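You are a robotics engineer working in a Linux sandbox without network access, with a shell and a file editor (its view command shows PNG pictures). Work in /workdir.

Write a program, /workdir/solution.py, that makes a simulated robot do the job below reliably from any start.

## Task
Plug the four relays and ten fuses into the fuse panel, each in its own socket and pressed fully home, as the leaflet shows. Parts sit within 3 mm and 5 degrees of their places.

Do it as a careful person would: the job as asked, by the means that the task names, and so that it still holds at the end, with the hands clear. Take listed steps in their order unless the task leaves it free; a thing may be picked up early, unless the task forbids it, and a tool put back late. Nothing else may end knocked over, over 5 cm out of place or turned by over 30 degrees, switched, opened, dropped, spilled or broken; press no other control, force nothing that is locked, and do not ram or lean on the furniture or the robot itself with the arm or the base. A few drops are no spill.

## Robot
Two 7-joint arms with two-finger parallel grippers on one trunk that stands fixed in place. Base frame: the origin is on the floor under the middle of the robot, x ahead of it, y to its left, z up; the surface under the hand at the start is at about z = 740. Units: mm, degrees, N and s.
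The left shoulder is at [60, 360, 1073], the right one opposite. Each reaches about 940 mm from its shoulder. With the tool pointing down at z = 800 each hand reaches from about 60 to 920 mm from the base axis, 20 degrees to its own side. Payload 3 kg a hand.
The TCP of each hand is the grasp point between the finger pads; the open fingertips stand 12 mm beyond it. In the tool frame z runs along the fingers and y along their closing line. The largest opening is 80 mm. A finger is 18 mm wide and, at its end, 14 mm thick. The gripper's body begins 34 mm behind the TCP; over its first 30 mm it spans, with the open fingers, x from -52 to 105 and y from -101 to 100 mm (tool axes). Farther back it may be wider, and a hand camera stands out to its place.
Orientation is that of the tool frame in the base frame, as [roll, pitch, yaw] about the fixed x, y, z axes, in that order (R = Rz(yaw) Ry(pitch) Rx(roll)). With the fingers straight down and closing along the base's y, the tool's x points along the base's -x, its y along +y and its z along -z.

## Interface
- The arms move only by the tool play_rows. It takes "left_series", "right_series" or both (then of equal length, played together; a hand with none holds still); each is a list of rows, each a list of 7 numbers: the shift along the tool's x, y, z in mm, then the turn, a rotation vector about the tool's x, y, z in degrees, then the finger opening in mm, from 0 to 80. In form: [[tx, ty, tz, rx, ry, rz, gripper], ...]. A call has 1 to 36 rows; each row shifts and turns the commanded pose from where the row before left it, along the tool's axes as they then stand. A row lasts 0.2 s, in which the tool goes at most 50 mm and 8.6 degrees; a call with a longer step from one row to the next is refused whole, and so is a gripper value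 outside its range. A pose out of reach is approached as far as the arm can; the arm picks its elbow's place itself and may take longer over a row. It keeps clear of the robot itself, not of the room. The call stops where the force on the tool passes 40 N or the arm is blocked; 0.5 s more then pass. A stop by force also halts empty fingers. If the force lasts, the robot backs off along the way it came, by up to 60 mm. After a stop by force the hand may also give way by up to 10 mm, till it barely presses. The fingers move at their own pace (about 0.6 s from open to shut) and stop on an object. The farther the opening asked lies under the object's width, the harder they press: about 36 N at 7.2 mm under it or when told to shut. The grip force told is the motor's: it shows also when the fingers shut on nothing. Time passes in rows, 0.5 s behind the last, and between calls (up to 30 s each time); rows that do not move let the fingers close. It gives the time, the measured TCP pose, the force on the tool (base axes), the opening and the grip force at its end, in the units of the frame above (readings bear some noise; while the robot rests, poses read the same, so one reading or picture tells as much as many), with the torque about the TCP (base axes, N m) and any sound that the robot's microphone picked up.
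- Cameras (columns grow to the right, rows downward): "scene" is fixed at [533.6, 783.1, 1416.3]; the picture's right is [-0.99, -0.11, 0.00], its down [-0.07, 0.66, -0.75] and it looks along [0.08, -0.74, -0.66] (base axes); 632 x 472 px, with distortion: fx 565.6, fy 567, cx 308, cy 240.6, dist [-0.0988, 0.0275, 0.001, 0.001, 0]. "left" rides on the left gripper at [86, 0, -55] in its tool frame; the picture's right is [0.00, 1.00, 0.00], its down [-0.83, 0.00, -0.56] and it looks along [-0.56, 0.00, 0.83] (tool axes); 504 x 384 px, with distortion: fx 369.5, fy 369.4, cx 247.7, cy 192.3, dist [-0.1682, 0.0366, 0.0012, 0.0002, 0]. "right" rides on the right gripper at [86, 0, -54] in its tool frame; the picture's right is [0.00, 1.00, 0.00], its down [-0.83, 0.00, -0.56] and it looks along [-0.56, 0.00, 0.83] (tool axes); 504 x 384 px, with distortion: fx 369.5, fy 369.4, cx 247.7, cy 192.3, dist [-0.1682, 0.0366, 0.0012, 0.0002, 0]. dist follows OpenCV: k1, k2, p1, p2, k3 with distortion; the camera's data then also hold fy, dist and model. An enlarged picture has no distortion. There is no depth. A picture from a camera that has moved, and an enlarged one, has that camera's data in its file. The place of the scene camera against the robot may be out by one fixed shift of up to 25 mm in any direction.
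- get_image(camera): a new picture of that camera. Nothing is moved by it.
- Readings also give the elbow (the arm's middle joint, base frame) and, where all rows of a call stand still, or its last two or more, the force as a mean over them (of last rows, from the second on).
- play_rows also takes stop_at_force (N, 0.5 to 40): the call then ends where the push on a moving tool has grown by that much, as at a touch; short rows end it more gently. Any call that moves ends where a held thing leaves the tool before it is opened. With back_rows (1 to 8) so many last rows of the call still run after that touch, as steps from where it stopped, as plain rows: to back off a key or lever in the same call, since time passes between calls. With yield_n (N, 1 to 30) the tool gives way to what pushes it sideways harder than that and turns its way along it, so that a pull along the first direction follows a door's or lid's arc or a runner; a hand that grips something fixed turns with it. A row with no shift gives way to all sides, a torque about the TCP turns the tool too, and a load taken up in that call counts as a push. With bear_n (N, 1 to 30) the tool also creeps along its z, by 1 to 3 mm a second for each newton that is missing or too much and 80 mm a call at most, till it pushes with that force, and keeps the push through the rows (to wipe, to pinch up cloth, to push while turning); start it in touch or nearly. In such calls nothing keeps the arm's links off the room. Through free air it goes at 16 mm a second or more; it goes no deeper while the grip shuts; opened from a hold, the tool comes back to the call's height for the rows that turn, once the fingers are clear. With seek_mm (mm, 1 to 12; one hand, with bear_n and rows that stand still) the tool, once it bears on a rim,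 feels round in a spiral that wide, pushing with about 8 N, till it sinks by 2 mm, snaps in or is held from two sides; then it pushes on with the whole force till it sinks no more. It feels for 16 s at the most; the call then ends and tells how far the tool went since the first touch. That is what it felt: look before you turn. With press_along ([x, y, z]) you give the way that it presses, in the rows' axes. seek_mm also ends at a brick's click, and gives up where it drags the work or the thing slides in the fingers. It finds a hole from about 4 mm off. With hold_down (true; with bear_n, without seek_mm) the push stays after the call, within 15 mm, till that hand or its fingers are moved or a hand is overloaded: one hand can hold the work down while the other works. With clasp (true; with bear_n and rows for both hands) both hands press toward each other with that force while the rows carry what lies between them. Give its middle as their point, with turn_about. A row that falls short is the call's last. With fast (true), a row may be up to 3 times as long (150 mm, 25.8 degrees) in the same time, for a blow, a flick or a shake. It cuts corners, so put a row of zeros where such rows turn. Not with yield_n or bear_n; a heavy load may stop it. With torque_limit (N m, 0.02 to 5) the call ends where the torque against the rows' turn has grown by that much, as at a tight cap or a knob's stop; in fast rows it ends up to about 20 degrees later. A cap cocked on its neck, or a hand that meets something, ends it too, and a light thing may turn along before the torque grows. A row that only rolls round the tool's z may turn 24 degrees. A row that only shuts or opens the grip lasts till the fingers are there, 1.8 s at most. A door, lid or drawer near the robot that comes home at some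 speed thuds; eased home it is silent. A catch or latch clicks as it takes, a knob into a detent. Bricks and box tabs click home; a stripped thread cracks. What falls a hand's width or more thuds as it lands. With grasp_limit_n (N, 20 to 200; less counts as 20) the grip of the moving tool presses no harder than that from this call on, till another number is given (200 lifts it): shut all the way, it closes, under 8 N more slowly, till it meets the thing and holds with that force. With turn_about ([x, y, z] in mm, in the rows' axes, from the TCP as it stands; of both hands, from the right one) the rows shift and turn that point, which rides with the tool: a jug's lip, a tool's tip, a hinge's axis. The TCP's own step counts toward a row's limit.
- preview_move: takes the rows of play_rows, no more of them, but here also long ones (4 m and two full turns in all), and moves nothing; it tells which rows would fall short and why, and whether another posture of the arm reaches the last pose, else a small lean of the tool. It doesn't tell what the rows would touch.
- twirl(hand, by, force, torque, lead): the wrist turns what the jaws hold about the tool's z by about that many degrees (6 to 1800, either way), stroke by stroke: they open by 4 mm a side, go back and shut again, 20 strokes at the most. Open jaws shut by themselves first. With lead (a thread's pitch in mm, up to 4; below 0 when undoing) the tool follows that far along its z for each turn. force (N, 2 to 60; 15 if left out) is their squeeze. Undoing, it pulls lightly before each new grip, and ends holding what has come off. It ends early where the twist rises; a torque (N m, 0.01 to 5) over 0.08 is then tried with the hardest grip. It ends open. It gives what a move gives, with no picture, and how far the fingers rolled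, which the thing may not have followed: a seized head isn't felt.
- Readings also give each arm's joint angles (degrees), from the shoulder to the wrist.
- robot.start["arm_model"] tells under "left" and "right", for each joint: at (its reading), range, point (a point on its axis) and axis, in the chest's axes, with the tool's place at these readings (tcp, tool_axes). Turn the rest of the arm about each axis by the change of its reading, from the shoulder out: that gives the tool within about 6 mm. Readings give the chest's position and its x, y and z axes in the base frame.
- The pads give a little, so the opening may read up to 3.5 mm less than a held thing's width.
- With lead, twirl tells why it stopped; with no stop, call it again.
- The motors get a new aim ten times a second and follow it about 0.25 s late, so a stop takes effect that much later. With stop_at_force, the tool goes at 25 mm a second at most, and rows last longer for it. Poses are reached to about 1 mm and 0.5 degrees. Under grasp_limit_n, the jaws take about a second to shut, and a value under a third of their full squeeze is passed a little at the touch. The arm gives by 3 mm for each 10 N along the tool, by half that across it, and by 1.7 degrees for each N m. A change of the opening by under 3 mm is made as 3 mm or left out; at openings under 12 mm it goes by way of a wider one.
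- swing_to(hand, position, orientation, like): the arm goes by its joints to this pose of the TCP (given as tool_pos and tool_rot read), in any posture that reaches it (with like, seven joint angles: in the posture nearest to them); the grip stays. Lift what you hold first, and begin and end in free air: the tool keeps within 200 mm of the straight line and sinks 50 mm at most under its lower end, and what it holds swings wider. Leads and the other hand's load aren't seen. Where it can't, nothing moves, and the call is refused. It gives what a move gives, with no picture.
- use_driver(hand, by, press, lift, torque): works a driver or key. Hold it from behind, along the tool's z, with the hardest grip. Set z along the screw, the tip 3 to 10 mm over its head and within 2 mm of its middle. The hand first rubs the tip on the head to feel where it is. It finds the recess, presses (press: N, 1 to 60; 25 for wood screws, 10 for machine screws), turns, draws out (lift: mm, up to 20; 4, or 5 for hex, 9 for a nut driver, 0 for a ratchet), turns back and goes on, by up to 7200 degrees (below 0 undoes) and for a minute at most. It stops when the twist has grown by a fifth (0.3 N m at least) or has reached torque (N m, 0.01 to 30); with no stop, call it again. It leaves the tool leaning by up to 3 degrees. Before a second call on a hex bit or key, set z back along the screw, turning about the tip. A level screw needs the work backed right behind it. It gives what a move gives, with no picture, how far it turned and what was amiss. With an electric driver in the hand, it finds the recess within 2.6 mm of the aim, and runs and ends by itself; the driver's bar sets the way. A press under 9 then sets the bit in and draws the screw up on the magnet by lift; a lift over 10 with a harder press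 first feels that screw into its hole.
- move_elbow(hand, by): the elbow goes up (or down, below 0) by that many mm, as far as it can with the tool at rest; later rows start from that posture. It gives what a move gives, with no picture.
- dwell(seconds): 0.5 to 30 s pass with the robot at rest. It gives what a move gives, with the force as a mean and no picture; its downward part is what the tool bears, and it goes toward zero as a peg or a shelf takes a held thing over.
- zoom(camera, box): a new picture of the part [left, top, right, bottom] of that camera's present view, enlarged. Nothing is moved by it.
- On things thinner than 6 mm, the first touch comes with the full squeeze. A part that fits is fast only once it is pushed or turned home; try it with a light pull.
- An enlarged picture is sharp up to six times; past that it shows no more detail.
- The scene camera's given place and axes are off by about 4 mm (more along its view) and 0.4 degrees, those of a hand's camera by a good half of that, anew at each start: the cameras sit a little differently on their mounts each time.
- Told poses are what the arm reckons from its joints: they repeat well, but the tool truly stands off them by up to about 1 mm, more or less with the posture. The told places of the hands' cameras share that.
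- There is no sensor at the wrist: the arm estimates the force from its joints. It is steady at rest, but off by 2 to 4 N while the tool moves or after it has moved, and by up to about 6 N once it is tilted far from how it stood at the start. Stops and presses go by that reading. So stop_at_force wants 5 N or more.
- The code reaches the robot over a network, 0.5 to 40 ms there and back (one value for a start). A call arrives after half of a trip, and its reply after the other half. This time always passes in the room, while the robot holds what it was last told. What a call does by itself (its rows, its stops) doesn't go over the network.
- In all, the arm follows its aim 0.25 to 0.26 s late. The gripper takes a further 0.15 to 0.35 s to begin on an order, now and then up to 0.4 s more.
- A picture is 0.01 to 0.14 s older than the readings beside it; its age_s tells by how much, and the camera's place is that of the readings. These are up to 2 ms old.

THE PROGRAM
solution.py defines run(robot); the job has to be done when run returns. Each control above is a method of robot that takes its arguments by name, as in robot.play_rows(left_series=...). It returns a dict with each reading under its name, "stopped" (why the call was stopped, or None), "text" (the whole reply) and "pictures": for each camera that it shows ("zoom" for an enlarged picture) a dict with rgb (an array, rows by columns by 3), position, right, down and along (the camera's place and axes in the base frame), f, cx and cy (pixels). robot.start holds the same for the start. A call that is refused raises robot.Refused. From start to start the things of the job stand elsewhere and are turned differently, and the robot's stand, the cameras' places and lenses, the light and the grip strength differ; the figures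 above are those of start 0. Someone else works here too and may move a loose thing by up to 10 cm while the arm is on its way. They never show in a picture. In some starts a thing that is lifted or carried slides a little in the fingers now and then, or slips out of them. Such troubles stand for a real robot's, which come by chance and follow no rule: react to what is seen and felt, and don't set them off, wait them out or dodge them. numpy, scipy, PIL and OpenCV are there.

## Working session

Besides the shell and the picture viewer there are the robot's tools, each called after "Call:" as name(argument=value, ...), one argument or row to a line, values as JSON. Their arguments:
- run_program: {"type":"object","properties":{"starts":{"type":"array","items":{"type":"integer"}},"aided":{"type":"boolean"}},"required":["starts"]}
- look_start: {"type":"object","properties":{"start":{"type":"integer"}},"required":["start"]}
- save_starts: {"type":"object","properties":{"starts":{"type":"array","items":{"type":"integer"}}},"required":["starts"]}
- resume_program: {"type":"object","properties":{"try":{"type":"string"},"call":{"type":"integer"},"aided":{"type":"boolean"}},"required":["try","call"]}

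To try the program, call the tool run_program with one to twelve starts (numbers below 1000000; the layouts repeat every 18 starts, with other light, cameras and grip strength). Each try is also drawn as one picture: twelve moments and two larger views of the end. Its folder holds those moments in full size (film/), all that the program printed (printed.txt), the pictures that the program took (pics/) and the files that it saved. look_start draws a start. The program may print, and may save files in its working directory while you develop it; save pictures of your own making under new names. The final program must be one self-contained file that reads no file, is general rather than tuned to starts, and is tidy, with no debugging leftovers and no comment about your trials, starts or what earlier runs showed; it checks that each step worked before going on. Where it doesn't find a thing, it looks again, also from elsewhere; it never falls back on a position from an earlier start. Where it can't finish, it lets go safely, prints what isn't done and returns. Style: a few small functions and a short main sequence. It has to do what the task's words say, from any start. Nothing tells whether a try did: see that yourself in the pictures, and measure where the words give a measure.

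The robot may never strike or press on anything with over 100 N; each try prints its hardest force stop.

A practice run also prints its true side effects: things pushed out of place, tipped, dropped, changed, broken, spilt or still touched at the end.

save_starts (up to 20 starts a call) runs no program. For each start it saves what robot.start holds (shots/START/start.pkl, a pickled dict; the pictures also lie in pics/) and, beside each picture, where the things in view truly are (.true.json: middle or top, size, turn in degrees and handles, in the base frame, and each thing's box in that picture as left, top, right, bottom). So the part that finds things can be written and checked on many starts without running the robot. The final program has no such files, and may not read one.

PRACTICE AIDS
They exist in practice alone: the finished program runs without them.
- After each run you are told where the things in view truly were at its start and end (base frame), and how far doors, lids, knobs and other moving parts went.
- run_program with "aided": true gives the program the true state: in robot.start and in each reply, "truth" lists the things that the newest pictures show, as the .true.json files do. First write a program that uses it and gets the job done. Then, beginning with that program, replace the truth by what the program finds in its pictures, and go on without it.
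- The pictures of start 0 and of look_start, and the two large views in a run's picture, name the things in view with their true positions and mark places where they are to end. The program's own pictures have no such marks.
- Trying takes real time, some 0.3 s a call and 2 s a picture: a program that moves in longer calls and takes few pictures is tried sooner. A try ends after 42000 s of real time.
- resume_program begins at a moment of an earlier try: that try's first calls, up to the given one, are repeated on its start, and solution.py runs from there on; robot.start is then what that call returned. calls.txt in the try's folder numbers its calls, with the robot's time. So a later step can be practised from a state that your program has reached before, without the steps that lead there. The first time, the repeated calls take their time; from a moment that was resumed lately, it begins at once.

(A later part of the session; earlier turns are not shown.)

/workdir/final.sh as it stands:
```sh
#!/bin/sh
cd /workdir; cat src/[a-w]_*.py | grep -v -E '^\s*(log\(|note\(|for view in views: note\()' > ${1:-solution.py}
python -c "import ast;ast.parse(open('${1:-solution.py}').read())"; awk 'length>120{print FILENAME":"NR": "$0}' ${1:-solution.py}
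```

```bash
cd /workdir; for d in runs/039*; do echo $d snaps $(grep -E " bear " $d/log.txt | grep -c snap) presses $(grep -c " press " $d/log.txt); grep -E " push | press |TROUBLE|LOST|CRASH|UNHOME" $d/log.txt | cut -c1-140; done; sed -n 1,8p src/a_geo.py
```

```text
runs/039_start7004 snaps 14 presses 6
373  push [ 0.14 -0.59  0.04  0.29 -0.62 -0.18] [-1.1  0.8 24.7] True 27.9
446  push [-0.08 -0.79  0.02 -0.04 -0.49  0.17] [-2.1  2.2 26.1] True 27.9
518  push [ 0.   -0.95  0.34  0.01 -0.66  0.14] [-0.5  1.  27.1] True 27.9
589  push [ 0.16 -0.23  0.31  0.13 -0.45  0.05] [ 1.9  2.  24.4] True 27.9
665  push [-0.2   0.22 -0.08 -0.44 -0.51  0.06] [-0.7 -1.1 23.2] True 28.3
726  push [ 0.19 -0.1  12.34 -0.31  0.12  0.02] [ 0.2  0.6 12.6] False 28.3
740  push [ 0.13  1.51  0.07 -0.61  0.32 -0.12] [-0.4  0.4 20.9] True 28.3
809  push [ 0.02  0.98 -0.04 -0.01  0.34 -0.06] [ 0.4 -2.6 21.5] True 28.3
876  push [-0.26  1.   -0.07 -0.63  0.55 -0.22] [ 1.3 -0.9 24. ] True 28.3
944  push [-0.24  1.24 -0.69 -0.46 -0.5   0.09] [-2.3  0.5 21.5] False 18.2
961  press -0.01 [ 1.9 -0.6 27.5] None
1024  push [ 0.14  0.47 -0.93 -0.57  0.7   0.08] [-0.2 -1.2 21.3] False 18.2
1039  press -0.23 [-1.9 -1.5 26.9] None
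1105  push [-0.03  1.67 -1.47 -0.53  0.44 -0.19] [ 1.7 -0.2 21.5] False 18.2
1121  press 0.16 [ 0.5 -1.4 26.7] None
1182  push [-0.03  1.28 -0.96 -0.3   0.85  0.1 ] [ 1.4 -1.2 20.9] False 18.2
1198  press 0.03 [-1.2 -0.8 27.6] None
1259  push [ 0.02  1.84 -1.64 -0.46  0.65 -0.21] [ 0.3 -0.8 21.7] False 18.2
1275  press -0.19 [ 0.2 -1.7 28. ] None
1373  push [-0.03  2.22 -0.6  -0.3   0.32 -0.17] [ 1.  -2.3 24.3] False 18.2
1390  press 0.06 [ 2.3  0.1 30. ] None
runs/039_start7013 snaps 14 presses 6
378  push [-0.18 -0.94  0.21 -0.27 -0.69  0.24] [-0.4  1.1 28.5] True 27.9
453  push [ 0.07 -1.09  0.31  0.62 -0.27 -0.21] [-2.8 -1.1 22.2] True 27.9
533  push [ 0.08 -0.45  0.02  0.22 -0.37 -0.09] [-1.6  0.7 22.5] True 27.9
602  push [ 0.04  0.39 10.78  0.12 -0.43 -0.02] [-0.8 -1.1 12.6] False 27.9
618  push [ 0.26 -0.82 -0.01  0.42 -0.53 -0.05] [-0.6 -1.  25.6] True 27.9
699  push [-0.05  0.26 -0.16 -0.6   0.24 -0.03] [-3.4 -4.1 18. ] True 28.4
767  push [-0.24  0.69  0.21 -0.42  0.35  0.07] [-0.3 -4.4 22.2] True 28.4
1111  push [ 0.5   0.73  0.24 -0.57 -0.37 -0.04] [ 0.8  1.2 21.6] True 28.4
1180  push [ 0.08  0.77  0.02 -0.52  0.27  0.08] [-2.7 -1.8 18.4] True 28.4
1254  push [-0.15  0.14 -2.91 -0.48  0.5  -0.22] [ 1.5  1.  21.8] False 18.3
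1271  press -0.45 [-5.6 -2.7 24.2] None
1337  push [-0.05  0.16 -2.63 -0.59  0.45  0.29] [ 2.3 -0.3 17.2] True 18.3
1357  press -0.27 [-1.5 -4.  31.3] None
1499  push [-0.16  0.81 -1.11 -0.45  0.72 -0.01] [-1.5 -1.3 20. ] False 18.3
1516  press -0.29 [ 0.7  0.  25.1] None
1576  push [ 0.07  0.02 -0.63 -0.62  0.72  0.22] [-1.8 -1.2 20.8] False 18.3
1593  press -0.06 [-2.5 -2.9 25. ] None
1691  push [-0.17 -0.25 -0.89 -0.5   0.53  0.11] [-3.5 -0.3 21.4] False 18.3
1708  press -0.26 [-1.9 -3.1 25.8] None
1775  push [-0.21  0.47 -0.95 -0.39  0.66  0.05] [-2.3 -1.7 21.8] False 18.3
1792  press -0.06 [-0.8  0.4 21.6] None
runs/039_start8037 snaps 14 presses 0
350 TROUBLE black relay stopped (right hand): the held thing left the tool; the commanded pose is now the measured one 
491  push [ 0.07  1.19  0.15 -0.02 -0.52  0.11] [-0.4  0.9 24.1] True 28.0
565  push [ 0.4  -0.13 -0.02  0.63 -0.3   0.12] [-2.7 -0.6 27.5] True 28.0
638  push [ 0.14 -0.21 -0.29  0.3  -0.28 -0.17] [-0.7  1.2 25.6] True 28.0
692 TROUBLE yellow relay it is not well between the fingers 
755  push [-0.02 -0.05 -0.03  0.51 -0.32  0.14] [-1.5  0.5 26.4] True 28.0
830  push [ 0.07 -0.12  0.28 -0.83  0.36 -0.05] [-1.3  0.2 21.2] True 28.2
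899  push [-0.01 -0.    0.32 -1.03  0.36 -0.05] [-3.   1.5 23.4] True 28.2
969  push [-0.17  0.79  0.26 -1.03  0.18 -0.21] [-1.7 -0.6 26.1] True 28.2
1045  push [-0.2   0.09  0.23 -0.72  0.18 -0.21] [-1.9 -2.9 23.8] True 28.2
1112  push [-0.14  0.36  0.09 -0.75  0.51  0.04] [-2.  -1.7 25.1] True 17.8
1175  push [ 0.03  0.46 -0.12 -0.56  0.3   0.15] [-2.8 -1.5 24.4] True 17.8
1237  push [ 0.03  0.63  0.02 -0.61  0.63  0.08] [-1.8 -1.2 27. ] True 17.8
1303  push [ 0.19  0.53 -0.08 -0.77  0.43  0.11] [-1.7  1.2 23.8] True 18.0
1362  push [-0.38  3.67  2.9  -0.36  0.27 -0.2 ] [-2.5 -5.7 15.5] False 17.8
1371 TROUBLE blue blade fuse its pins do not meet the panel 
1461  push [-0.21  0.66  0.37 -0.79  0.35  0.28] [-3.7 -2.5 25.2] True 17.8
1525  push [ 0.11  0.74 -0.11 -0.94  0.54  0.18] [-1.8  1.4 24.9] True 18.0
runs/039_start8038 snaps 14 presses 4
371  push [-0.02 -0.57  0.43  0.46 -0.69 -0.27] [-0.9  1.3 24.2] True 28.0
447  push [ 0.28 -0.46  0.14  0.48 -0.61  0.17] [-1.5  1.5 24. ] True 28.0
523  push [ 0.18 -0.19 -0.02  0.36 -0.63 -0.04] [-2.2  1.5 23.5] True 28.0
600  push [ 0.25 -0.46 -0.15  0.2  -0.57 -0.09] [-0.7  1.4 24. ] True 28.0
672  push [ 0.11 -0.09  0.29 -0.82  0.3   0.02] [-1.5 -0.4 19.2] True 28.3
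742  push [ 0.04  0.18 -0.01 -0.51  0.26 -0.03] [-2.1  1.6 20.9] True 28.3
854  push [-0.29  0.73 -0.07 -0.57  0.21  0.07] [-0.7 -0.2 20. ] True 28.3
921  push [-0.01  0.16  0.19 -0.67  0.47 -0.09] [-0.2  1.3 18.8] True 28.3
987  push [-0.14  0.13 -2.1  -0.38  0.78  0.11] [-0.5  1.  22.9] True 18.2
1003  press -0.53 [-2.  -1.8 27.8] None
1066  push [-0.15  1.16 -2.65 -0.49  0.91  0.06] [ 1.3  2.4 19.6] True 18.2
1083  press -0.05 [-1.3 -1.7 32.3] None
1141  push [ 0.16  0.36  6.75 -0.46  0.17 -0.05] [ 0.   3.2 13.7] False 18.2
1147  push [ 0.38  0.96  6.75 -0.46  0.17  0.05] [ 0.3  1.6 13.2] False 18.2
1155  push [ 0.48 -0.51  6.64 -0.36  0.17  0.05] [-3.1  0.2 15. ] False 18.2
1171  push [-0.16  0.61 -0.57 -0.58  0.39  0.2 ] [-3.5  1.5 25.4] True 18.2
1233  push [-0.05  0.24 -0.74 -0.63  0.53 -0.07] [-2.7  0.4 20.6] True 18.2
1336  push [-0.1   0.39 -1.78 -0.4   0.84 -0.06] [ 0.1  2.1 21.5] True 18.2
1352  press -0.28 [ 1.1  1.3 30.2] None
1415  push [ 0.01  0.27 -1.73 -0.77  0.7   0.21] [ 1.2  2.1 23.9] True 18.5
1433  press 0.11 [-4.5 -0.8 31.9] None
"""Plug the four relays and ten fuses into the fuse panel, in the order of the leaflet.

The hands' cameras find the panel by its print, and each part by its colour and outline. A part that lies on its side
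is laid at the panel's front edge and taken again from behind, so that its pins point away from the hand. The pins are
set down on the panel, looked at, felt into their slots and pushed till they snap home. After any trouble the hand is
emptied and the part is sought afresh. Lengths are in mm, angles in degrees, forces in N; poses are 4 x 4 matrices.
"""
import copy
```

```bash
cd /workdir && ./final.sh && cmp solution.py tmp/final_v5.py && echo FINAL_V5; grep -n -E "\b(log|note)\(|open\(|pickle|truth" solution.py | grep -v "np.log"; python tmp/lint.py solution.py | grep -v shadows
```

```text
FINAL_V5
288:# Hues as log(red / green) and log(green / blue); greys as ranges of log brightness against the table's wood.
unused globals ['run']
long fit_about 28
unused attrs set()
functions 161
```

Call:
run_program(
  starts=[9009,9010,9011,9012,9013,9014,9015,9016,9017],
)

```text
start 9009: the program ran to its end; ended at 1320 s after 857 calls; force stops 0; side effects: none; picture: runs/040_start9009/film.png
truly, at the start (base frame, mm): black relay middle [573.0, 477.0, 754.0], turned -5.0 degrees; green relay middle [705.0, 231.0, 754.0], turned -37.0 degrees; grey relay middle [428.0, 223.0, 754.0], turned 56.0 degrees; yellow relay middle [701.0, 406.0, 754.0], turned 24.0 degrees; blue maxi fuse middle [512.0, -322.0, 744.0], turned -14.0 degrees; orange maxi fuse middle [697.0, -218.0, 744.0], turned 48.0 degrees; green maxi fuse middle [417.0, -132.0, 744.0], turned 94.0 degrees; red maxi fuse middle [671.0, 155.0, 749.0], turned 0.0 degrees; yellow blade fuse middle [416.0, -43.0, 743.0], turned -13.0 degrees; red blade fuse middle [571.0, -37.0, 749.0], turned -49.0 degrees; green blade fuse middle [452.0, 110.0, 743.0], turned 48.0 degrees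; brown blade fuse middle [409.0, 113.0, 743.0], turned 94.0 degrees; blue blade fuse middle [544.0, -68.0, 743.0], turned -96.0 degrees; purple blade fuse middle [635.0, -74.0, 743.0], turned 109.0 degrees; relay holder middle [585.0, 355.0, 749.0], turned -90.0 degrees; fuse holder middle [585.0, -175.0, 749.0], turned -90.0 degrees
truly, at the end (base frame, mm): black relay middle [619.0, 178.0, 797.0], turned -90.0 degrees; green relay middle [619.0, 126.0, 797.0], turned -90.0 degrees; grey relay middle [619.0, 74.0, 797.0], turned -90.0 degrees; yellow relay middle [619.0, 22.0, 797.0], turned -90.0 degrees; blue maxi fuse middle [561.0, 192.0, 795.0], turned -90.0 degrees; orange maxi fuse middle [561.0, 166.0, 795.0], turned -90.0 degrees; green maxi fuse middle [561.0, 140.0, 795.0], turned -90.0 degrees; red maxi fuse middle [561.0, 114.0, 795.0], turned -90.0 degrees; yellow blade fuse middle [561.0, 82.0, 793.0], turned -90.0 degrees; red blade fuse middle [561.0, 65.0, 793.0], turned -90.0 degrees; green blade fuse middle [561.0, 49.0, 793.0], turned -90.0 degrees; brown blade fuse middle [561.0, 33.0, 793.0], turned -90.0 degrees; blue blade fuse middle [561.0, 16.0, 793.0], turned -90.0 degrees; purple blade fuse middle [561.0, -1.0, 793.0], turned 90.0 degrees; relay holder middle [585.0, 355.0, 749.0], turned -90.0 degrees
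green relay: it is not well between the fingers; trying again
All relays and fuses are home.

start 9010: the program ran to its end; ended at 1472 s after 890 calls; force stops 0; side effects: none; picture: runs/040_start9010/film.png
truly, at the start (base frame, mm): black relay middle [602.0, 49.0, 760.0], turned 179.0 degrees; green relay middle [819.0, 100.0, 754.0], turned 95.0 degrees; grey relay middle [803.0, 167.0, 754.0], turned 18.0 degrees; yellow relay middle [741.0, 363.0, 754.0], turned 45.0 degrees; blue maxi fuse middle [841.0, -252.0, 744.0], turned -134.0 degrees; orange maxi fuse middle [703.0, -475.0, 744.0], turned 176.0 degrees; green maxi fuse middle [770.0, -46.0, 750.0], turned -3.0 degrees; red maxi fuse middle [477.0, -201.0, 744.0], turned -69.0 degrees; yellow blade fuse middle [490.0, -126.0, 743.0], turned -15.0 degrees; red blade fuse middle [571.0, -343.0, 743.0], turned 42.0 degrees; green blade fuse middle [510.0, -70.0, 743.0], turned 112.0 degrees; brown blade fuse middle [548.0, -142.0, 743.0], turned 103.0 degrees; blue blade fuse middle [595.0, -39.0, 752.0], turned 76.0 degrees; purple blade fuse middle [818.0, -392.0, 743.0], turned -119.0 degrees; fuse holder middle [685.0, -275.0, 749.0], turned -90.0 degrees; relay holder middle [685.0, 255.0, 749.0], turned -90.0 degrees
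truly, at the end (base frame, mm): black relay middle [719.0, 78.0, 797.0], turned -90.0 degrees; green relay middle [719.0, 26.0, 797.0], turned -90.0 degrees; grey relay middle [719.0, -26.0, 797.0], turned -90.0 degrees; yellow relay middle [719.0, -78.0, 797.0], turned -90.0 degrees; blue maxi fuse middle [661.0, 92.0, 795.0], turned -90.0 degrees; orange maxi fuse middle [661.0, 66.0, 795.0], turned -90.0 degrees; green maxi fuse middle [661.0, 40.0, 795.0], turned -90.0 degrees; red maxi fuse middle [661.0, 14.0, 795.0], turned -90.0 degrees; yellow blade fuse middle [661.0, -18.0, 793.0], turned -90.0 degrees; red blade fuse middle [661.0, -35.0, 793.0], turned -90.0 degrees; green blade fuse middle [661.0, -51.0, 793.0], turned -90.0 degrees; brown blade fuse middle [661.0, -68.0, 793.0], turned -90.0 degrees; blue blade fuse middle [661.0, -84.0, 793.0], turned 90.0 degrees; purple blade fuse middle [661.0, -101.0, 793.0], turned -90.0 degrees
All relays and fuses are home.

start 9011: the program ran to its end; ended at 1871 s after 1067 calls; force stops 1, the hardest at 40 N; side effects: none; picture: runs/040_start9011/film.png
truly, at the start (base frame, mm): black relay middle [612.0, 105.0, 754.0], turned 8.0 degrees; green relay middle [588.0, 8.0, 754.0], turned -42.0 degrees; grey relay middle [867.0, 418.0, 754.0], turned -164.0 degrees; yellow relay middle [827.0, 239.0, 754.0], turned 65.0 degrees; blue maxi fuse middle [878.0, -214.0, 744.0], turned -152.0 degrees; orange maxi fuse middle [780.0, -117.0, 744.0], turned -163.0 degrees; green maxi fuse middle [823.0, 73.0, 749.0], turned 0.0 degrees; red maxi fuse middle [543.0, -75.0, 744.0], turned -122.0 degrees; yellow blade fuse middle [600.0, -247.0, 743.0], turned -57.0 degrees; red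 blade fuse middle [770.0, -368.0, 743.0], turned 133.0 degrees; green blade fuse middle [819.0, -29.0, 745.0], turned 4.0 degrees; brown blade fuse middle [819.0, -337.0, 743.0], turned 82.0 degrees; blue blade fuse middle [862.0, -95.0, 743.0], turned -45.0 degrees; purple blade fuse middle [813.0, -191.0, 743.0], turned 133.0 degrees; fuse holder middle [735.0, -225.0, 749.0], turned -90.0 degrees; relay holder middle [735.0, 305.0, 749.0], turned -90.0 degrees
truly, at the end (base frame, mm): black relay middle [769.0, 128.0, 797.0], turned -90.0 degrees; green relay middle [769.0, 76.0, 797.0], turned -90.0 degrees; grey relay middle [769.0, 24.0, 797.0], turned -90.0 degrees; yellow relay middle [769.0, -28.0, 797.0], turned -90.0 degrees; blue maxi fuse middle [711.0, 142.0, 795.0], turned -90.0 degrees; orange maxi fuse middle [711.0, 116.0, 795.0], turned -90.0 degrees; green maxi fuse middle [711.0, 90.0, 795.0], turned 90.0 degrees; red maxi fuse middle [711.0, 64.0, 795.0], turned -90.0 degrees; yellow blade fuse middle [711.0, 32.0, 793.0], turned -90.0 degrees; red blade fuse middle [711.0, 15.0, 793.0], turned -90.0 degrees; green blade fuse middle [711.0, -1.0, 793.0], turned -90.0 degrees; brown blade fuse middle [711.0, -18.0, 793.0], turned -90.0 degrees; blue blade fuse middle [711.0, -34.0, 793.0], turned -90.0 degrees; purple blade fuse middle [711.0, -51.0, 793.0], turned -90.0 degrees
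yellow relay: stopped (left hand): the held thing left the tool; the commanded pose is now the measured one; trying again
green maxi fuse: it is not well between the fingers; trying again
purple blade fuse: it is not where it was; trying again
All relays and fuses are home.

start 9012: the program ran to its end; ended at 1286 s after 840 calls; force stops 0; side effects: none; picture: runs/040_start9012/film.png
truly, at the start (base frame, mm): black relay middle [488.0, 289.0, 754.0], turned -84.0 degrees; green relay middle [496.0, 34.0, 758.0], turned 180.0 degrees; grey relay middle [695.0, 233.0, 754.0], turned -25.0 degrees; yellow relay middle [493.0, 398.0, 754.0], turned -128.0 degrees; blue maxi fuse middle [344.0, -94.0, 744.0], turned -70.0 degrees; orange maxi fuse middle [707.0, -94.0, 744.0], turned -84.0 degrees; green maxi fuse middle [468.0, -141.0, 744.0], turned -23.0 degrees; red maxi fuse middle [735.0, -225.0, 744.0], turned 114.0 degrees; yellow blade fuse middle [459.0, -227.0, 743.0], turned 118.0 degrees; red blade fuse middle [688.0, -374.0, 743.0], turned 176.0 degrees; green blade fuse middle [765.0, -292.0, 743.0], turned 17.0 degrees; brown blade fuse middle [511.0, -74.0, 749.0], turned -179.0 degrees; blue blade fuse middle [443.0, 28.0, 743.0], turned 137.0 degrees; purple blade fuse middle [694.0, 96.0, 743.0], turned 173.0 degrees; relay holder middle [585.0, 305.0, 749.0], turned -90.0 degrees; fuse holder middle [585.0, -225.0, 749.0], turned -90.0 degrees
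truly, at the end (base frame, mm): black relay middle [619.0, 128.0, 797.0], turned -90.0 degrees; green relay middle [619.0, 76.0, 797.0], turned -90.0 degrees; grey relay middle [619.0, 24.0, 797.0], turned -90.0 degrees; yellow relay middle [619.0, -28.0, 797.0], turned -90.0 degrees; blue maxi fuse middle [561.0, 142.0, 795.0], turned -90.0 degrees; orange maxi fuse middle [561.0, 116.0, 795.0], turned -90.0 degrees; green maxi fuse middle [561.0, 90.0, 795.0], turned -90.0 degrees; red maxi fuse middle [561.0, 64.0, 795.0], turned -90.0 degrees; yellow blade fuse middle [561.0, 32.0, 793.0], turned -90.0 degrees; red blade fuse middle [561.0, 15.0, 793.0], turned -90.0 degrees; green blade fuse middle [561.0, -1.0, 793.0], turned -90.0 degrees; brown blade fuse middle [561.0, -18.0, 793.0], turned -90.0 degrees; blue blade fuse middle [561.0, -34.0, 793.0], turned -90.0 degrees; purple blade fuse middle [561.0, -51.0, 793.0], turned -90.0 degrees; relay holder middle [585.0, 305.0, 749.0], turned -90.0 degrees; fuse holder middle [585.0, -225.0, 749.0], turned -90.0 degrees
All relays and fuses are home.

start 9013: the program ran to its end; ended at 1417 s after 935 calls; force stops 0; side effects: none; picture: runs/040_start9013/film.png
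truly, at the start (base frame, mm): black relay middle [558.0, 131.0, 754.0], turned 115.0 degrees; green relay middle [920.0, 212.0, 754.0], turned 93.0 degrees; grey relay middle [528.0, 22.0, 754.0], turned -107.0 degrees; yellow relay middle [846.0, 143.0, 754.0], turned 139.0 degrees; blue maxi fuse middle [612.0, -214.0, 744.0], turned -37.0 degrees; orange maxi fuse middle [789.0, -460.0, 744.0], turned -14.0 degrees; green maxi fuse middle [617.0, -418.0, 744.0], turned 23.0 degrees; red maxi fuse middle [839.0, -277.0, 744.0], turned -90.0 degrees; yellow blade fuse middle [607.0, -58.0, 743.0], turned 179.0 degrees; red blade fuse middle [611.0, -131.0, 743.0], turned 14.0 degrees; brown blade fuse middle [583.0, -4.0, 743.0], turned 117.0 degrees; blue blade fuse middle [850.0, -363.0, 743.0], turned -154.0 degrees; purple blade fuse middle [529.0, -245.0, 743.0], turned -12.0 degrees; fuse holder middle [735.0, -325.0, 749.0], turned -90.0 degrees; relay holder middle [735.0, 205.0, 749.0], turned -90.0 degrees
truly, at the end (base frame, mm): black relay middle [769.0, 28.0, 797.0], turned -90.0 degrees; green relay middle [769.0, -24.0, 797.0], turned -90.0 degrees; grey relay middle [769.0, -76.0, 797.0], turned -90.0 degrees; yellow relay middle [769.0, -128.0, 797.0], turned -90.0 degrees; blue maxi fuse middle [711.0, 42.0, 795.0], turned -90.0 degrees; orange maxi fuse middle [711.0, 16.0, 795.0], turned -90.0 degrees; green maxi fuse middle [711.0, -10.0, 795.0], turned -90.0 degrees; red maxi fuse middle [711.0, -36.0, 795.0], turned -90.0 degrees; yellow blade fuse middle [711.0, -68.0, 793.0], turned -90.0 degrees; red blade fuse middle [711.0, -85.0, 793.0], turned -90.0 degrees; green blade fuse middle [711.0, -101.0, 793.0], turned -90.0 degrees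; brown blade fuse middle [711.0, -118.0, 793.0], turned -90.0 degrees; blue blade fuse middle [711.0, -134.0, 793.0], turned -90.0 degrees; purple blade fuse middle [711.0, -151.0, 793.0], turned -90.0 degrees
blue maxi fuse: its pins do not meet the panel; trying again
All relays and fuses are home.

start 9014: the program ran to its end; ended at 1516 s after 984 calls; force stops 0; side effects: none; picture: runs/040_start9014/film.png
truly, at the start (base frame, mm): black relay middle [441.0, 333.0, 754.0], turned -118.0 degrees; green relay middle [538.0, 454.0, 754.0], turned -101.0 degrees; grey relay middle [790.0, 330.0, 754.0], turned 101.0 degrees; yellow relay middle [754.0, 568.0, 754.0], turned 104.0 degrees; blue maxi fuse middle [779.0, 83.0, 748.0], turned 0.0 degrees; orange maxi fuse middle [767.0, 44.0, 750.0], turned 0.0 degrees; green maxi fuse middle [757.0, -5.0, 746.0], turned -76.0 degrees; red maxi fuse middle [809.0, 242.0, 744.0], turned 171.0 degrees; yellow blade fuse middle [682.0, -292.0, 743.0], turned -53.0 degrees; red blade fuse middle [517.0, -74.0, 743.0], turned -50.0 degrees; green blade fuse middle [829.0, -30.0, 743.0], turned -54.0 degrees; brown blade fuse middle [732.0, -243.0, 743.0], turned 95.0 degrees; blue blade fuse middle [560.0, -165.0, 743.0], turned -92.0 degrees; purple blade fuse middle [666.0, 16.0, 749.0], turned -92.0 degrees; fuse holder middle [685.0, -125.0, 749.0], turned -90.0 degrees; relay holder middle [685.0, 405.0, 749.0], turned -90.0 degrees
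truly, at the end (base frame, mm): black relay middle [719.0, 228.0, 797.0], turned -90.0 degrees; green relay middle [719.0, 176.0, 797.0], turned -90.0 degrees; grey relay middle [719.0, 124.0, 797.0], turned -90.0 degrees; yellow relay middle [719.0, 72.0, 797.0], turned -90.0 degrees; blue maxi fuse middle [661.0, 242.0, 795.0], turned 90.0 degrees; orange maxi fuse middle [661.0, 216.0, 795.0], turned -90.0 degrees; green maxi fuse middle [661.0, 190.0, 795.0], turned -90.0 degrees; red maxi fuse middle [661.0, 164.0, 795.0], turned -90.0 degrees; yellow blade fuse middle [661.0, 132.0, 793.0], turned -90.0 degrees; red blade fuse middle [661.0, 115.0, 793.0], turned -90.0 degrees; green blade fuse middle [661.0, 99.0, 793.0], turned -90.0 degrees; brown blade fuse middle [661.0, 82.0, 793.0], turned -90.0 degrees; blue blade fuse middle [661.0, 66.0, 793.0], turned -90.0 degrees; purple blade fuse middle [661.0, 49.0, 793.0], turned -90.0 degrees; relay holder middle [685.0, 405.0, 749.0], turned -90.0 degrees
All relays and fuses are home.

start 9015: the program ran to its end; ended at 1302 s after 836 calls; force stops 1, the hardest at 40 N; side effects: none; picture: runs/040_start9015/film.png
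truly, at the start (base frame, mm): black relay middle [531.0, 356.0, 754.0], turned -16.0 degrees; green relay middle [544.0, 122.0, 754.0], turned 120.0 degrees; grey relay middle [583.0, 196.0, 754.0], turned -75.0 degrees; yellow relay middle [843.0, 323.0, 754.0], turned -105.0 degrees; blue maxi fuse middle [530.0, -190.0, 744.0], turned 1.0 degrees; orange maxi fuse middle [528.0, 28.0, 744.0], turned 75.0 degrees; green maxi fuse middle [564.0, -297.0, 744.0], turned -12.0 degrees; red maxi fuse middle [860.0, -264.0, 744.0], turned 44.0 degrees; yellow blade fuse middle [797.0, -230.0, 743.0], turned 79.0 degrees; red blade fuse middle [610.0, 86.0, 749.0], turned 178.0 degrees; green blade fuse middle [794.0, -99.0, 743.0], turned -96.0 degrees; brown blade fuse middle [638.0, -389.0, 743.0], turned 169.0 degrees; blue blade fuse middle [494.0, -30.0, 743.0], turned 151.0 degrees; purple blade fuse middle [560.0, -77.0, 743.0], turned 76.0 degrees; fuse holder middle [685.0, -275.0, 749.0], turned -90.0 degrees; relay holder middle [685.0, 255.0, 749.0], turned -90.0 degrees
truly, at the end (base frame, mm): black relay middle [719.0, 78.0, 797.0], turned -90.0 degrees; green relay middle [719.0, 26.0, 797.0], turned -90.0 degrees; grey relay middle [719.0, -26.0, 797.0], turned -90.0 degrees; yellow relay middle [719.0, -78.0, 797.0], turned -90.0 degrees; blue maxi fuse middle [661.0, 92.0, 795.0], turned -90.0 degrees; orange maxi fuse middle [661.0, 66.0, 795.0], turned -90.0 degrees; green maxi fuse middle [661.0, 40.0, 795.0], turned -90.0 degrees; red maxi fuse middle [661.0, 14.0, 795.0], turned -90.0 degrees; yellow blade fuse middle [661.0, -18.0, 793.0], turned -90.0 degrees; red blade fuse middle [661.0, -35.0, 793.0], turned -90.0 degrees; green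 blade fuse middle [661.0, -51.0, 793.0], turned -90.0 degrees; brown blade fuse middle [661.0, -68.0, 793.0], turned -90.0 degrees; blue blade fuse middle [661.0, -84.0, 793.0], turned -90.0 degrees; purple blade fuse middle [661.0, -101.0, 793.0], turned -90.0 degrees
All relays and fuses are home.

start 9016: the program ran to its end; ended at 1330 s after 853 calls; force stops 0; side effects: none; picture: runs/040_start9016/film.png
truly, at the start (base frame, mm): black relay middle [448.0, 57.0, 754.0], turned 150.0 degrees; green relay middle [466.0, 122.0, 754.0], turned 154.0 degrees; grey relay middle [710.0, 84.0, 754.0], turned -10.0 degrees; yellow relay middle [601.0, 389.0, 754.0], turned 41.0 degrees; blue maxi fuse middle [376.0, -170.0, 744.0], turned 38.0 degrees; orange maxi fuse middle [694.0, -194.0, 744.0], turned -94.0 degrees; green maxi fuse middle [729.0, -125.0, 744.0], turned 178.0 degrees; red maxi fuse middle [529.0, -135.0, 750.0], turned -76.0 degrees; yellow blade fuse middle [651.0, -141.0, 749.0], turned -80.0 degrees; red blade fuse middle [805.0, -281.0, 743.0], turned -11.0 degrees; green blade fuse middle [557.0, -423.0, 743.0], turned -85.0 degrees; brown blade fuse middle [399.0, -111.0, 743.0], turned 138.0 degrees; blue blade fuse middle [724.0, -358.0, 743.0], turned 163.0 degrees; purple blade fuse middle [617.0, -180.0, 743.0], turned 134.0 degrees; fuse holder middle [585.0, -275.0, 749.0], turned -90.0 degrees; relay holder middle [585.0, 255.0, 749.0], turned -90.0 degrees
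truly, at the end (base frame, mm): black relay middle [619.0, 78.0, 797.0], turned -90.0 degrees; green relay middle [619.0, 25.0, 798.0], turned -90.0 degrees; grey relay middle [619.0, -26.0, 797.0], turned -90.0 degrees; yellow relay middle [619.0, -78.0, 797.0], turned -90.0 degrees; blue maxi fuse middle [561.0, 92.0, 795.0], turned 90.0 degrees; orange maxi fuse middle [561.0, 66.0, 795.0], turned -90.0 degrees; green maxi fuse middle [561.0, 40.0, 795.0], turned -90.0 degrees; red maxi fuse middle [561.0, 14.0, 795.0], turned -90.0 degrees; yellow blade fuse middle [561.0, -18.0, 793.0], turned -90.0 degrees; red blade fuse middle [561.0, -35.0, 793.0], turned -90.0 degrees; green blade fuse middle [561.0, -51.0, 793.0], turned -90.0 degrees; brown blade fuse middle [561.0, -68.0, 793.0], turned -90.0 degrees; blue blade fuse middle [561.0, -84.0, 793.0], turned -90.0 degrees; purple blade fuse middle [561.0, -101.0, 793.0], turned -90.0 degrees; fuse holder middle [585.0, -275.0, 749.0], turned -90.0 degrees; relay holder middle [585.0, 255.0, 749.0], turned -90.0 degrees
All relays and fuses are home.

start 9017: the program ran to its end; ended at 1484 s after 921 calls; force stops 0; side effects: none; picture: runs/040_start9017/film.png
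truly, at the start (base frame, mm): black relay middle [836.0, 336.0, 754.0], turned -68.0 degrees; green relay middle [589.0, 319.0, 754.0], turned 46.0 degrees; grey relay middle [476.0, 266.0, 754.0], turned 105.0 degrees; yellow relay middle [553.0, 116.0, 754.0], turned -91.0 degrees; blue maxi fuse middle [547.0, 6.0, 744.0], turned 120.0 degrees; orange maxi fuse middle [846.0, -119.0, 744.0], turned 56.0 degrees; green maxi fuse middle [780.0, -255.0, 744.0], turned -2.0 degrees; red maxi fuse middle [820.0, -49.0, 744.0], turned -79.0 degrees; yellow blade fuse middle [574.0, -165.0, 743.0], turned 123.0 degrees; red blade fuse middle [775.0, -141.0, 743.0], turned -168.0 degrees; green blade fuse middle [791.0, -96.0, 743.0], turned -71.0 degrees; brown blade fuse middle [817.0, 246.0, 743.0], turned 139.0 degrees; blue blade fuse middle [725.0, -326.0, 743.0], turned 43.0 degrees; purple blade fuse middle [653.0, 13.0, 749.0], turned -103.0 degrees; fuse holder middle [685.0, -125.0, 749.0], turned -90.0 degrees; relay holder middle [685.0, 405.0, 749.0], turned -90.0 degrees
truly, at the end (base frame, mm): black relay middle [719.0, 228.0, 797.0], turned -90.0 degrees; green relay middle [719.0, 176.0, 797.0], turned -90.0 degrees; grey relay middle [719.0, 124.0, 797.0], turned -90.0 degrees; yellow relay middle [719.0, 72.0, 797.0], turned -90.0 degrees; blue maxi fuse middle [661.0, 242.0, 795.0], turned 90.0 degrees; orange maxi fuse middle [661.0, 216.0, 795.0], turned -90.0 degrees; green maxi fuse middle [661.0, 190.0, 795.0], turned -90.0 degrees; red maxi fuse middle [661.0, 164.0, 795.0], turned -90.0 degrees; yellow blade fuse middle [661.0, 132.0, 793.0], turned -90.0 degrees; red blade fuse middle [661.0, 115.0, 793.0], turned -90.0 degrees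; green blade fuse middle [661.0, 99.0, 793.0], turned -90.0 degrees; brown blade fuse middle [661.0, 82.0, 793.0], turned -90.0 degrees; blue blade fuse middle [661.0, 66.0, 793.0], turned -90.0 degrees; purple blade fuse middle [661.0, 49.0, 793.0], turned -90.0 degrees; relay holder middle [685.0, 405.0, 749.0], turned -90.0 degrees
purple blade fuse: stopped (right hand): the held thing left the tool; the commanded pose is now the measured one; trying again
All relays and fuses are home.
```

```bash
cd /workdir && cat > tmp/times.py <<'E'
import sys
for run in sys.argv[1:]:
    rows=[l.split() for l in open(f"runs/{run}/calls.txt")]
    t=0; out=[]
    for r in rows:
        d=float(r[1])-t; t=float(r[1])
        k={'play_rows':'p','swing_to':'S','zoom':'Z'}[r[3]]
        out.append((f"\n{r[0]}@{t:.0f}:Z " if k=='Z' else f"{k}{d:.1f} "))
    print(run); print("\n".join(l for l in "".join(out).split("\n") if l.count('p0.7')+l.count('p0.8')>3)); print()
E
python tmp/times.py 040_start9011 040_start9015
```

```text
040_start9011
154@365:Z p1.6 p0.7 p0.7 p0.7 p0.7 p0.7 p0.8 p0.7 p0.7 p0.7 p0.7 p0.8 p0.7 p0.7 p0.7 p0.7 p0.7 p0.8 p0.7 p1.5 p1.4 p1.1 S4.7 S3.3 p1.3 
206@439:Z p1.6 p0.8 p0.7 p0.7 p0.7 p0.7 p0.7 p0.7 p0.8 p0.7 p0.7 p0.7 p0.7 p0.7 p0.7 p0.8 p0.7 p0.7 p0.7 p1.5 p1.1 p1.2 S6.3 S3.4 p1.2 
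258@518:Z p1.7 p0.7 p0.7 p0.7 p0.7 p0.7 p0.8 p0.7 p0.7 p0.7 p0.7 p0.7 p0.7 p0.8 p0.7 p0.7 p0.7 p0.7 p0.7 p0.8 p1.5 p1.6 p1.1 S6.8 S3.6 p1.2 
339@688:Z p1.5 p0.7 p0.7 p0.7 p0.7 p0.8 p0.7 p0.7 p0.7 p0.7 p0.7 p0.8 p0.7 p0.7 p0.7 p0.7 p0.7 p0.7 p0.8 p1.5 p1.1 p1.1 S4.0 
393@764:Z p1.5 p0.8 p0.7 p0.7 p0.7 p0.7 p0.7 p0.7 p0.8 p0.7 p0.7 p0.7 p0.7 p0.7 p0.7 p0.7 p0.8 p0.7 p1.3 p1.1 p1.1 S3.8 S1.8 p1.1 
445@834:Z p1.8 p0.7 p0.8 p0.7 p0.7 p0.7 p0.8 p0.7 p0.7 p0.8 p0.7 p0.7 p0.7 p0.7 p0.7 p0.7 p0.8 p0.7 p1.3 p1.1 p1.1 S15.1 p1.5 S3.6 p2.1 p1.8 p3.9 p1.1 S2.1 S3.4 S0.9 
558@1124:Z p1.5 p0.8 p0.7 p0.7 p0.7 p0.7 p0.7 p0.8 p0.7 p0.7 p0.7 p0.7 p0.7 p0.8 p0.7 p0.7 p0.7 p1.3 p1.4 p1.1 S3.4 p1.2 
607@1190:Z p1.8 p0.7 p0.7 p0.7 p0.8 p0.7 p0.7 p0.7 p0.7 p0.7 p0.8 p0.7 p0.7 p0.7 p0.7 p0.7 p0.7 p0.8 p1.3 p1.4 p1.1 S3.2 S4.2 
662@1265:Z p1.7 p0.7 p0.7 p0.7 p0.7 p0.7 p0.8 p0.7 p0.7 p0.7 p0.7 p0.7 p0.8 p0.7 p0.7 p0.7 p1.5 p1.1 p1.2 S2.8 S2.4 p1.2 
712@1331:Z p1.8 p0.7 p0.7 p0.7 p0.7 p0.8 p0.7 p0.7 p0.7 p0.7 p0.7 p0.7 p0.8 p0.7 p0.7 p0.7 p0.7 p1.3 p1.4 p1.1 p1.1 p0.9 p2.6 p0.7 p0.7 p0.7 p0.7 p0.7 p0.8 p0.7 p0.7 p0.7 p0.7 p0.7 p0.8 p0.7 p0.7 p3.5 p16.4 S3.2 S1.1 p2.1 p1.7 p7.4 p0.9 S2.3 
810@1505:Z p1.7 p0.8 p0.7 p0.7 p0.7 p0.7 p0.8 p0.7 p0.7 p0.7 p0.7 p0.7 p0.8 p0.7 p0.7 p0.7 p1.3 p1.4 p1.2 p1.1 p1.0 p2.6 p0.7 p0.7 p0.7 p0.7 p0.7 p0.8 p0.7 p0.7 p0.7 p0.7 p0.7 p0.8 p0.7 p0.7 p3.5 S3.3 p1.1 
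874@1584:Z p1.7 p0.7 p0.8 p0.7 p0.7 p0.7 p0.7 p0.7 p0.8 p0.7 p0.7 p0.7 p0.7 p0.8 p0.7 p0.7 p1.3 p1.1 p1.1 p1.1 p1.0 p2.6 p0.7 p0.7 p0.7 p0.7 p0.7 p0.8 p0.7 p0.7 p0.7 p0.7 p0.7 p0.7 p0.8 p0.7 p3.5 p13.7 S1.1 S2.8 p2.1 p1.7 p3.9 p1.0 S1.9 S3.7 
951@1703:Z p1.8 p0.7 p0.7 p0.7 p0.7 p0.7 p0.7 p0.8 p0.7 p0.7 p0.7 p0.7 p0.8 p0.7 p0.7 p0.7 p1.3 p1.1 p1.1 S3.0 S2.5 p1.1 
1024@1826:Z p1.7 p0.7 p0.7 p0.8 p0.7 p0.7 p0.7 p0.7 p0.7 p0.7 p0.8 p0.7 p0.7 p0.7 p0.7 p0.7 p0.7 p1.6 p1.1 p1.1 p1.1 p1.1 p2.5 p0.7 p0.7 p0.7 p0.7 p0.8 p0.7 p0.7 p0.7 p0.7 p0.7 p0.8 p0.7 p0.7 p3.3 S3.0 S3.4 

040_start9015
155@387:Z p1.6 p0.8 p0.7 p0.7 p0.8 p0.7 p0.8 p0.7 p0.7 p0.7 p0.8 p0.7 p0.7 p0.8 p0.7 p0.7 p0.8 p0.7 p0.8 p1.6 p1.4 p1.1 S6.2 S1.3 p1.3 
209@463:Z p1.6 p0.7 p0.8 p0.7 p0.7 p0.7 p0.8 p0.7 p0.7 p0.8 p0.7 p0.8 p0.7 p0.7 p0.8 p0.7 p0.7 p0.7 p0.8 p0.7 p1.5 p1.5 p1.1 S4.0 S1.3 p1.3 
263@535:Z p1.7 p0.7 p0.8 p0.7 p0.7 p0.8 p0.7 p0.7 p0.8 p0.7 p0.7 p0.8 p0.7 p0.7 p0.8 p0.7 p0.7 p0.8 p0.7 p1.5 p1.2 p1.1 S5.7 S3.5 p1.2 
317@617:Z p1.6 p0.8 p0.7 p0.7 p0.8 p0.7 p0.7 p0.8 p0.7 p0.7 p0.8 p0.7 p0.7 p0.8 p0.7 p0.7 p0.8 p0.7 p0.8 p1.5 p1.4 p1.2 S2.7 
370@688:Z p1.7 p0.7 p0.7 p0.8 p0.7 p0.8 p0.7 p0.7 p0.7 p0.8 p0.7 p0.7 p0.8 p0.7 p0.8 p0.7 p0.7 p0.7 p0.8 p1.3 p1.2 p1.1 S3.4 S1.5 p1.3 
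421@755:Z p1.8 p0.7 p0.8 p0.8 p0.7 p0.8 p0.7 p0.7 p0.8 p0.7 p0.7 p0.8 p0.7 p0.7 p0.8 p0.7 p0.7 p1.4 p1.4 p1.1 S2.8 S2.6 p1.2 
470@822:Z p1.8 p0.7 p0.7 p0.7 p0.8 p0.7 p0.8 p0.7 p0.7 p0.7 p0.8 p0.7 p0.8 p0.7 p0.7 p0.8 p0.7 p0.7 p1.3 p1.5 p1.1 S2.6 S2.4 p2.0 
523@892:Z p1.7 p0.7 p0.8 p0.7 p0.7 p0.8 p0.7 p0.7 p0.8 p0.7 p0.7 p0.8 p0.7 p0.7 p0.8 p0.7 p0.7 p0.8 p0.7 p1.3 p1.2 p1.1 S2.5 
578@962:Z p1.9 p0.7 p0.8 p0.7 p0.7 p0.8 p0.7 p0.7 p0.8 p0.7 p0.7 p0.8 p0.7 p0.7 p0.8 p1.3 p1.1 p1.2 S2.2 S2.0 p1.2 
626@1023:Z p1.8 p0.7 p0.7 p0.8 p0.7 p0.8 p0.7 p0.7 p0.8 p0.7 p0.7 p0.8 p0.7 p0.7 p0.8 p1.3 p1.1 p1.2 S3.3 S2.4 S1.1 p1.4 
676@1090:Z p1.7 p0.8 p0.7 p0.8 p0.7 p0.7 p0.8 p0.7 p0.7 p0.8 p0.7 p0.7 p0.7 p0.8 p0.7 p1.4 p1.1 p1.1 S2.9 S2.6 p1.2 
722@1154:Z p1.8 p0.7 p0.8 p0.7 p0.7 p0.8 p0.7 p0.7 p0.8 p0.7 p0.7 p0.8 p0.7 p0.7 p0.8 p1.3 p1.4 p1.2 S3.6 p1.1 
766@1216:Z p1.8 p0.7 p0.7 p0.8 p0.7 p0.8 p0.7 p0.7 p0.8 p0.7 p0.7 p0.7 p0.8 p0.7 p0.8 p1.3 p1.1 p1.2 S1.7 S2.1 p0.9 
814@1279:Z p1.8 p0.7 p0.8 p0.7 p0.7 p0.8 p0.7 p0.7 p0.8 p0.7 p0.7 p0.8 p0.7 p0.7 p0.8 p1.3 p1.5 p1.1 S2.8 
```

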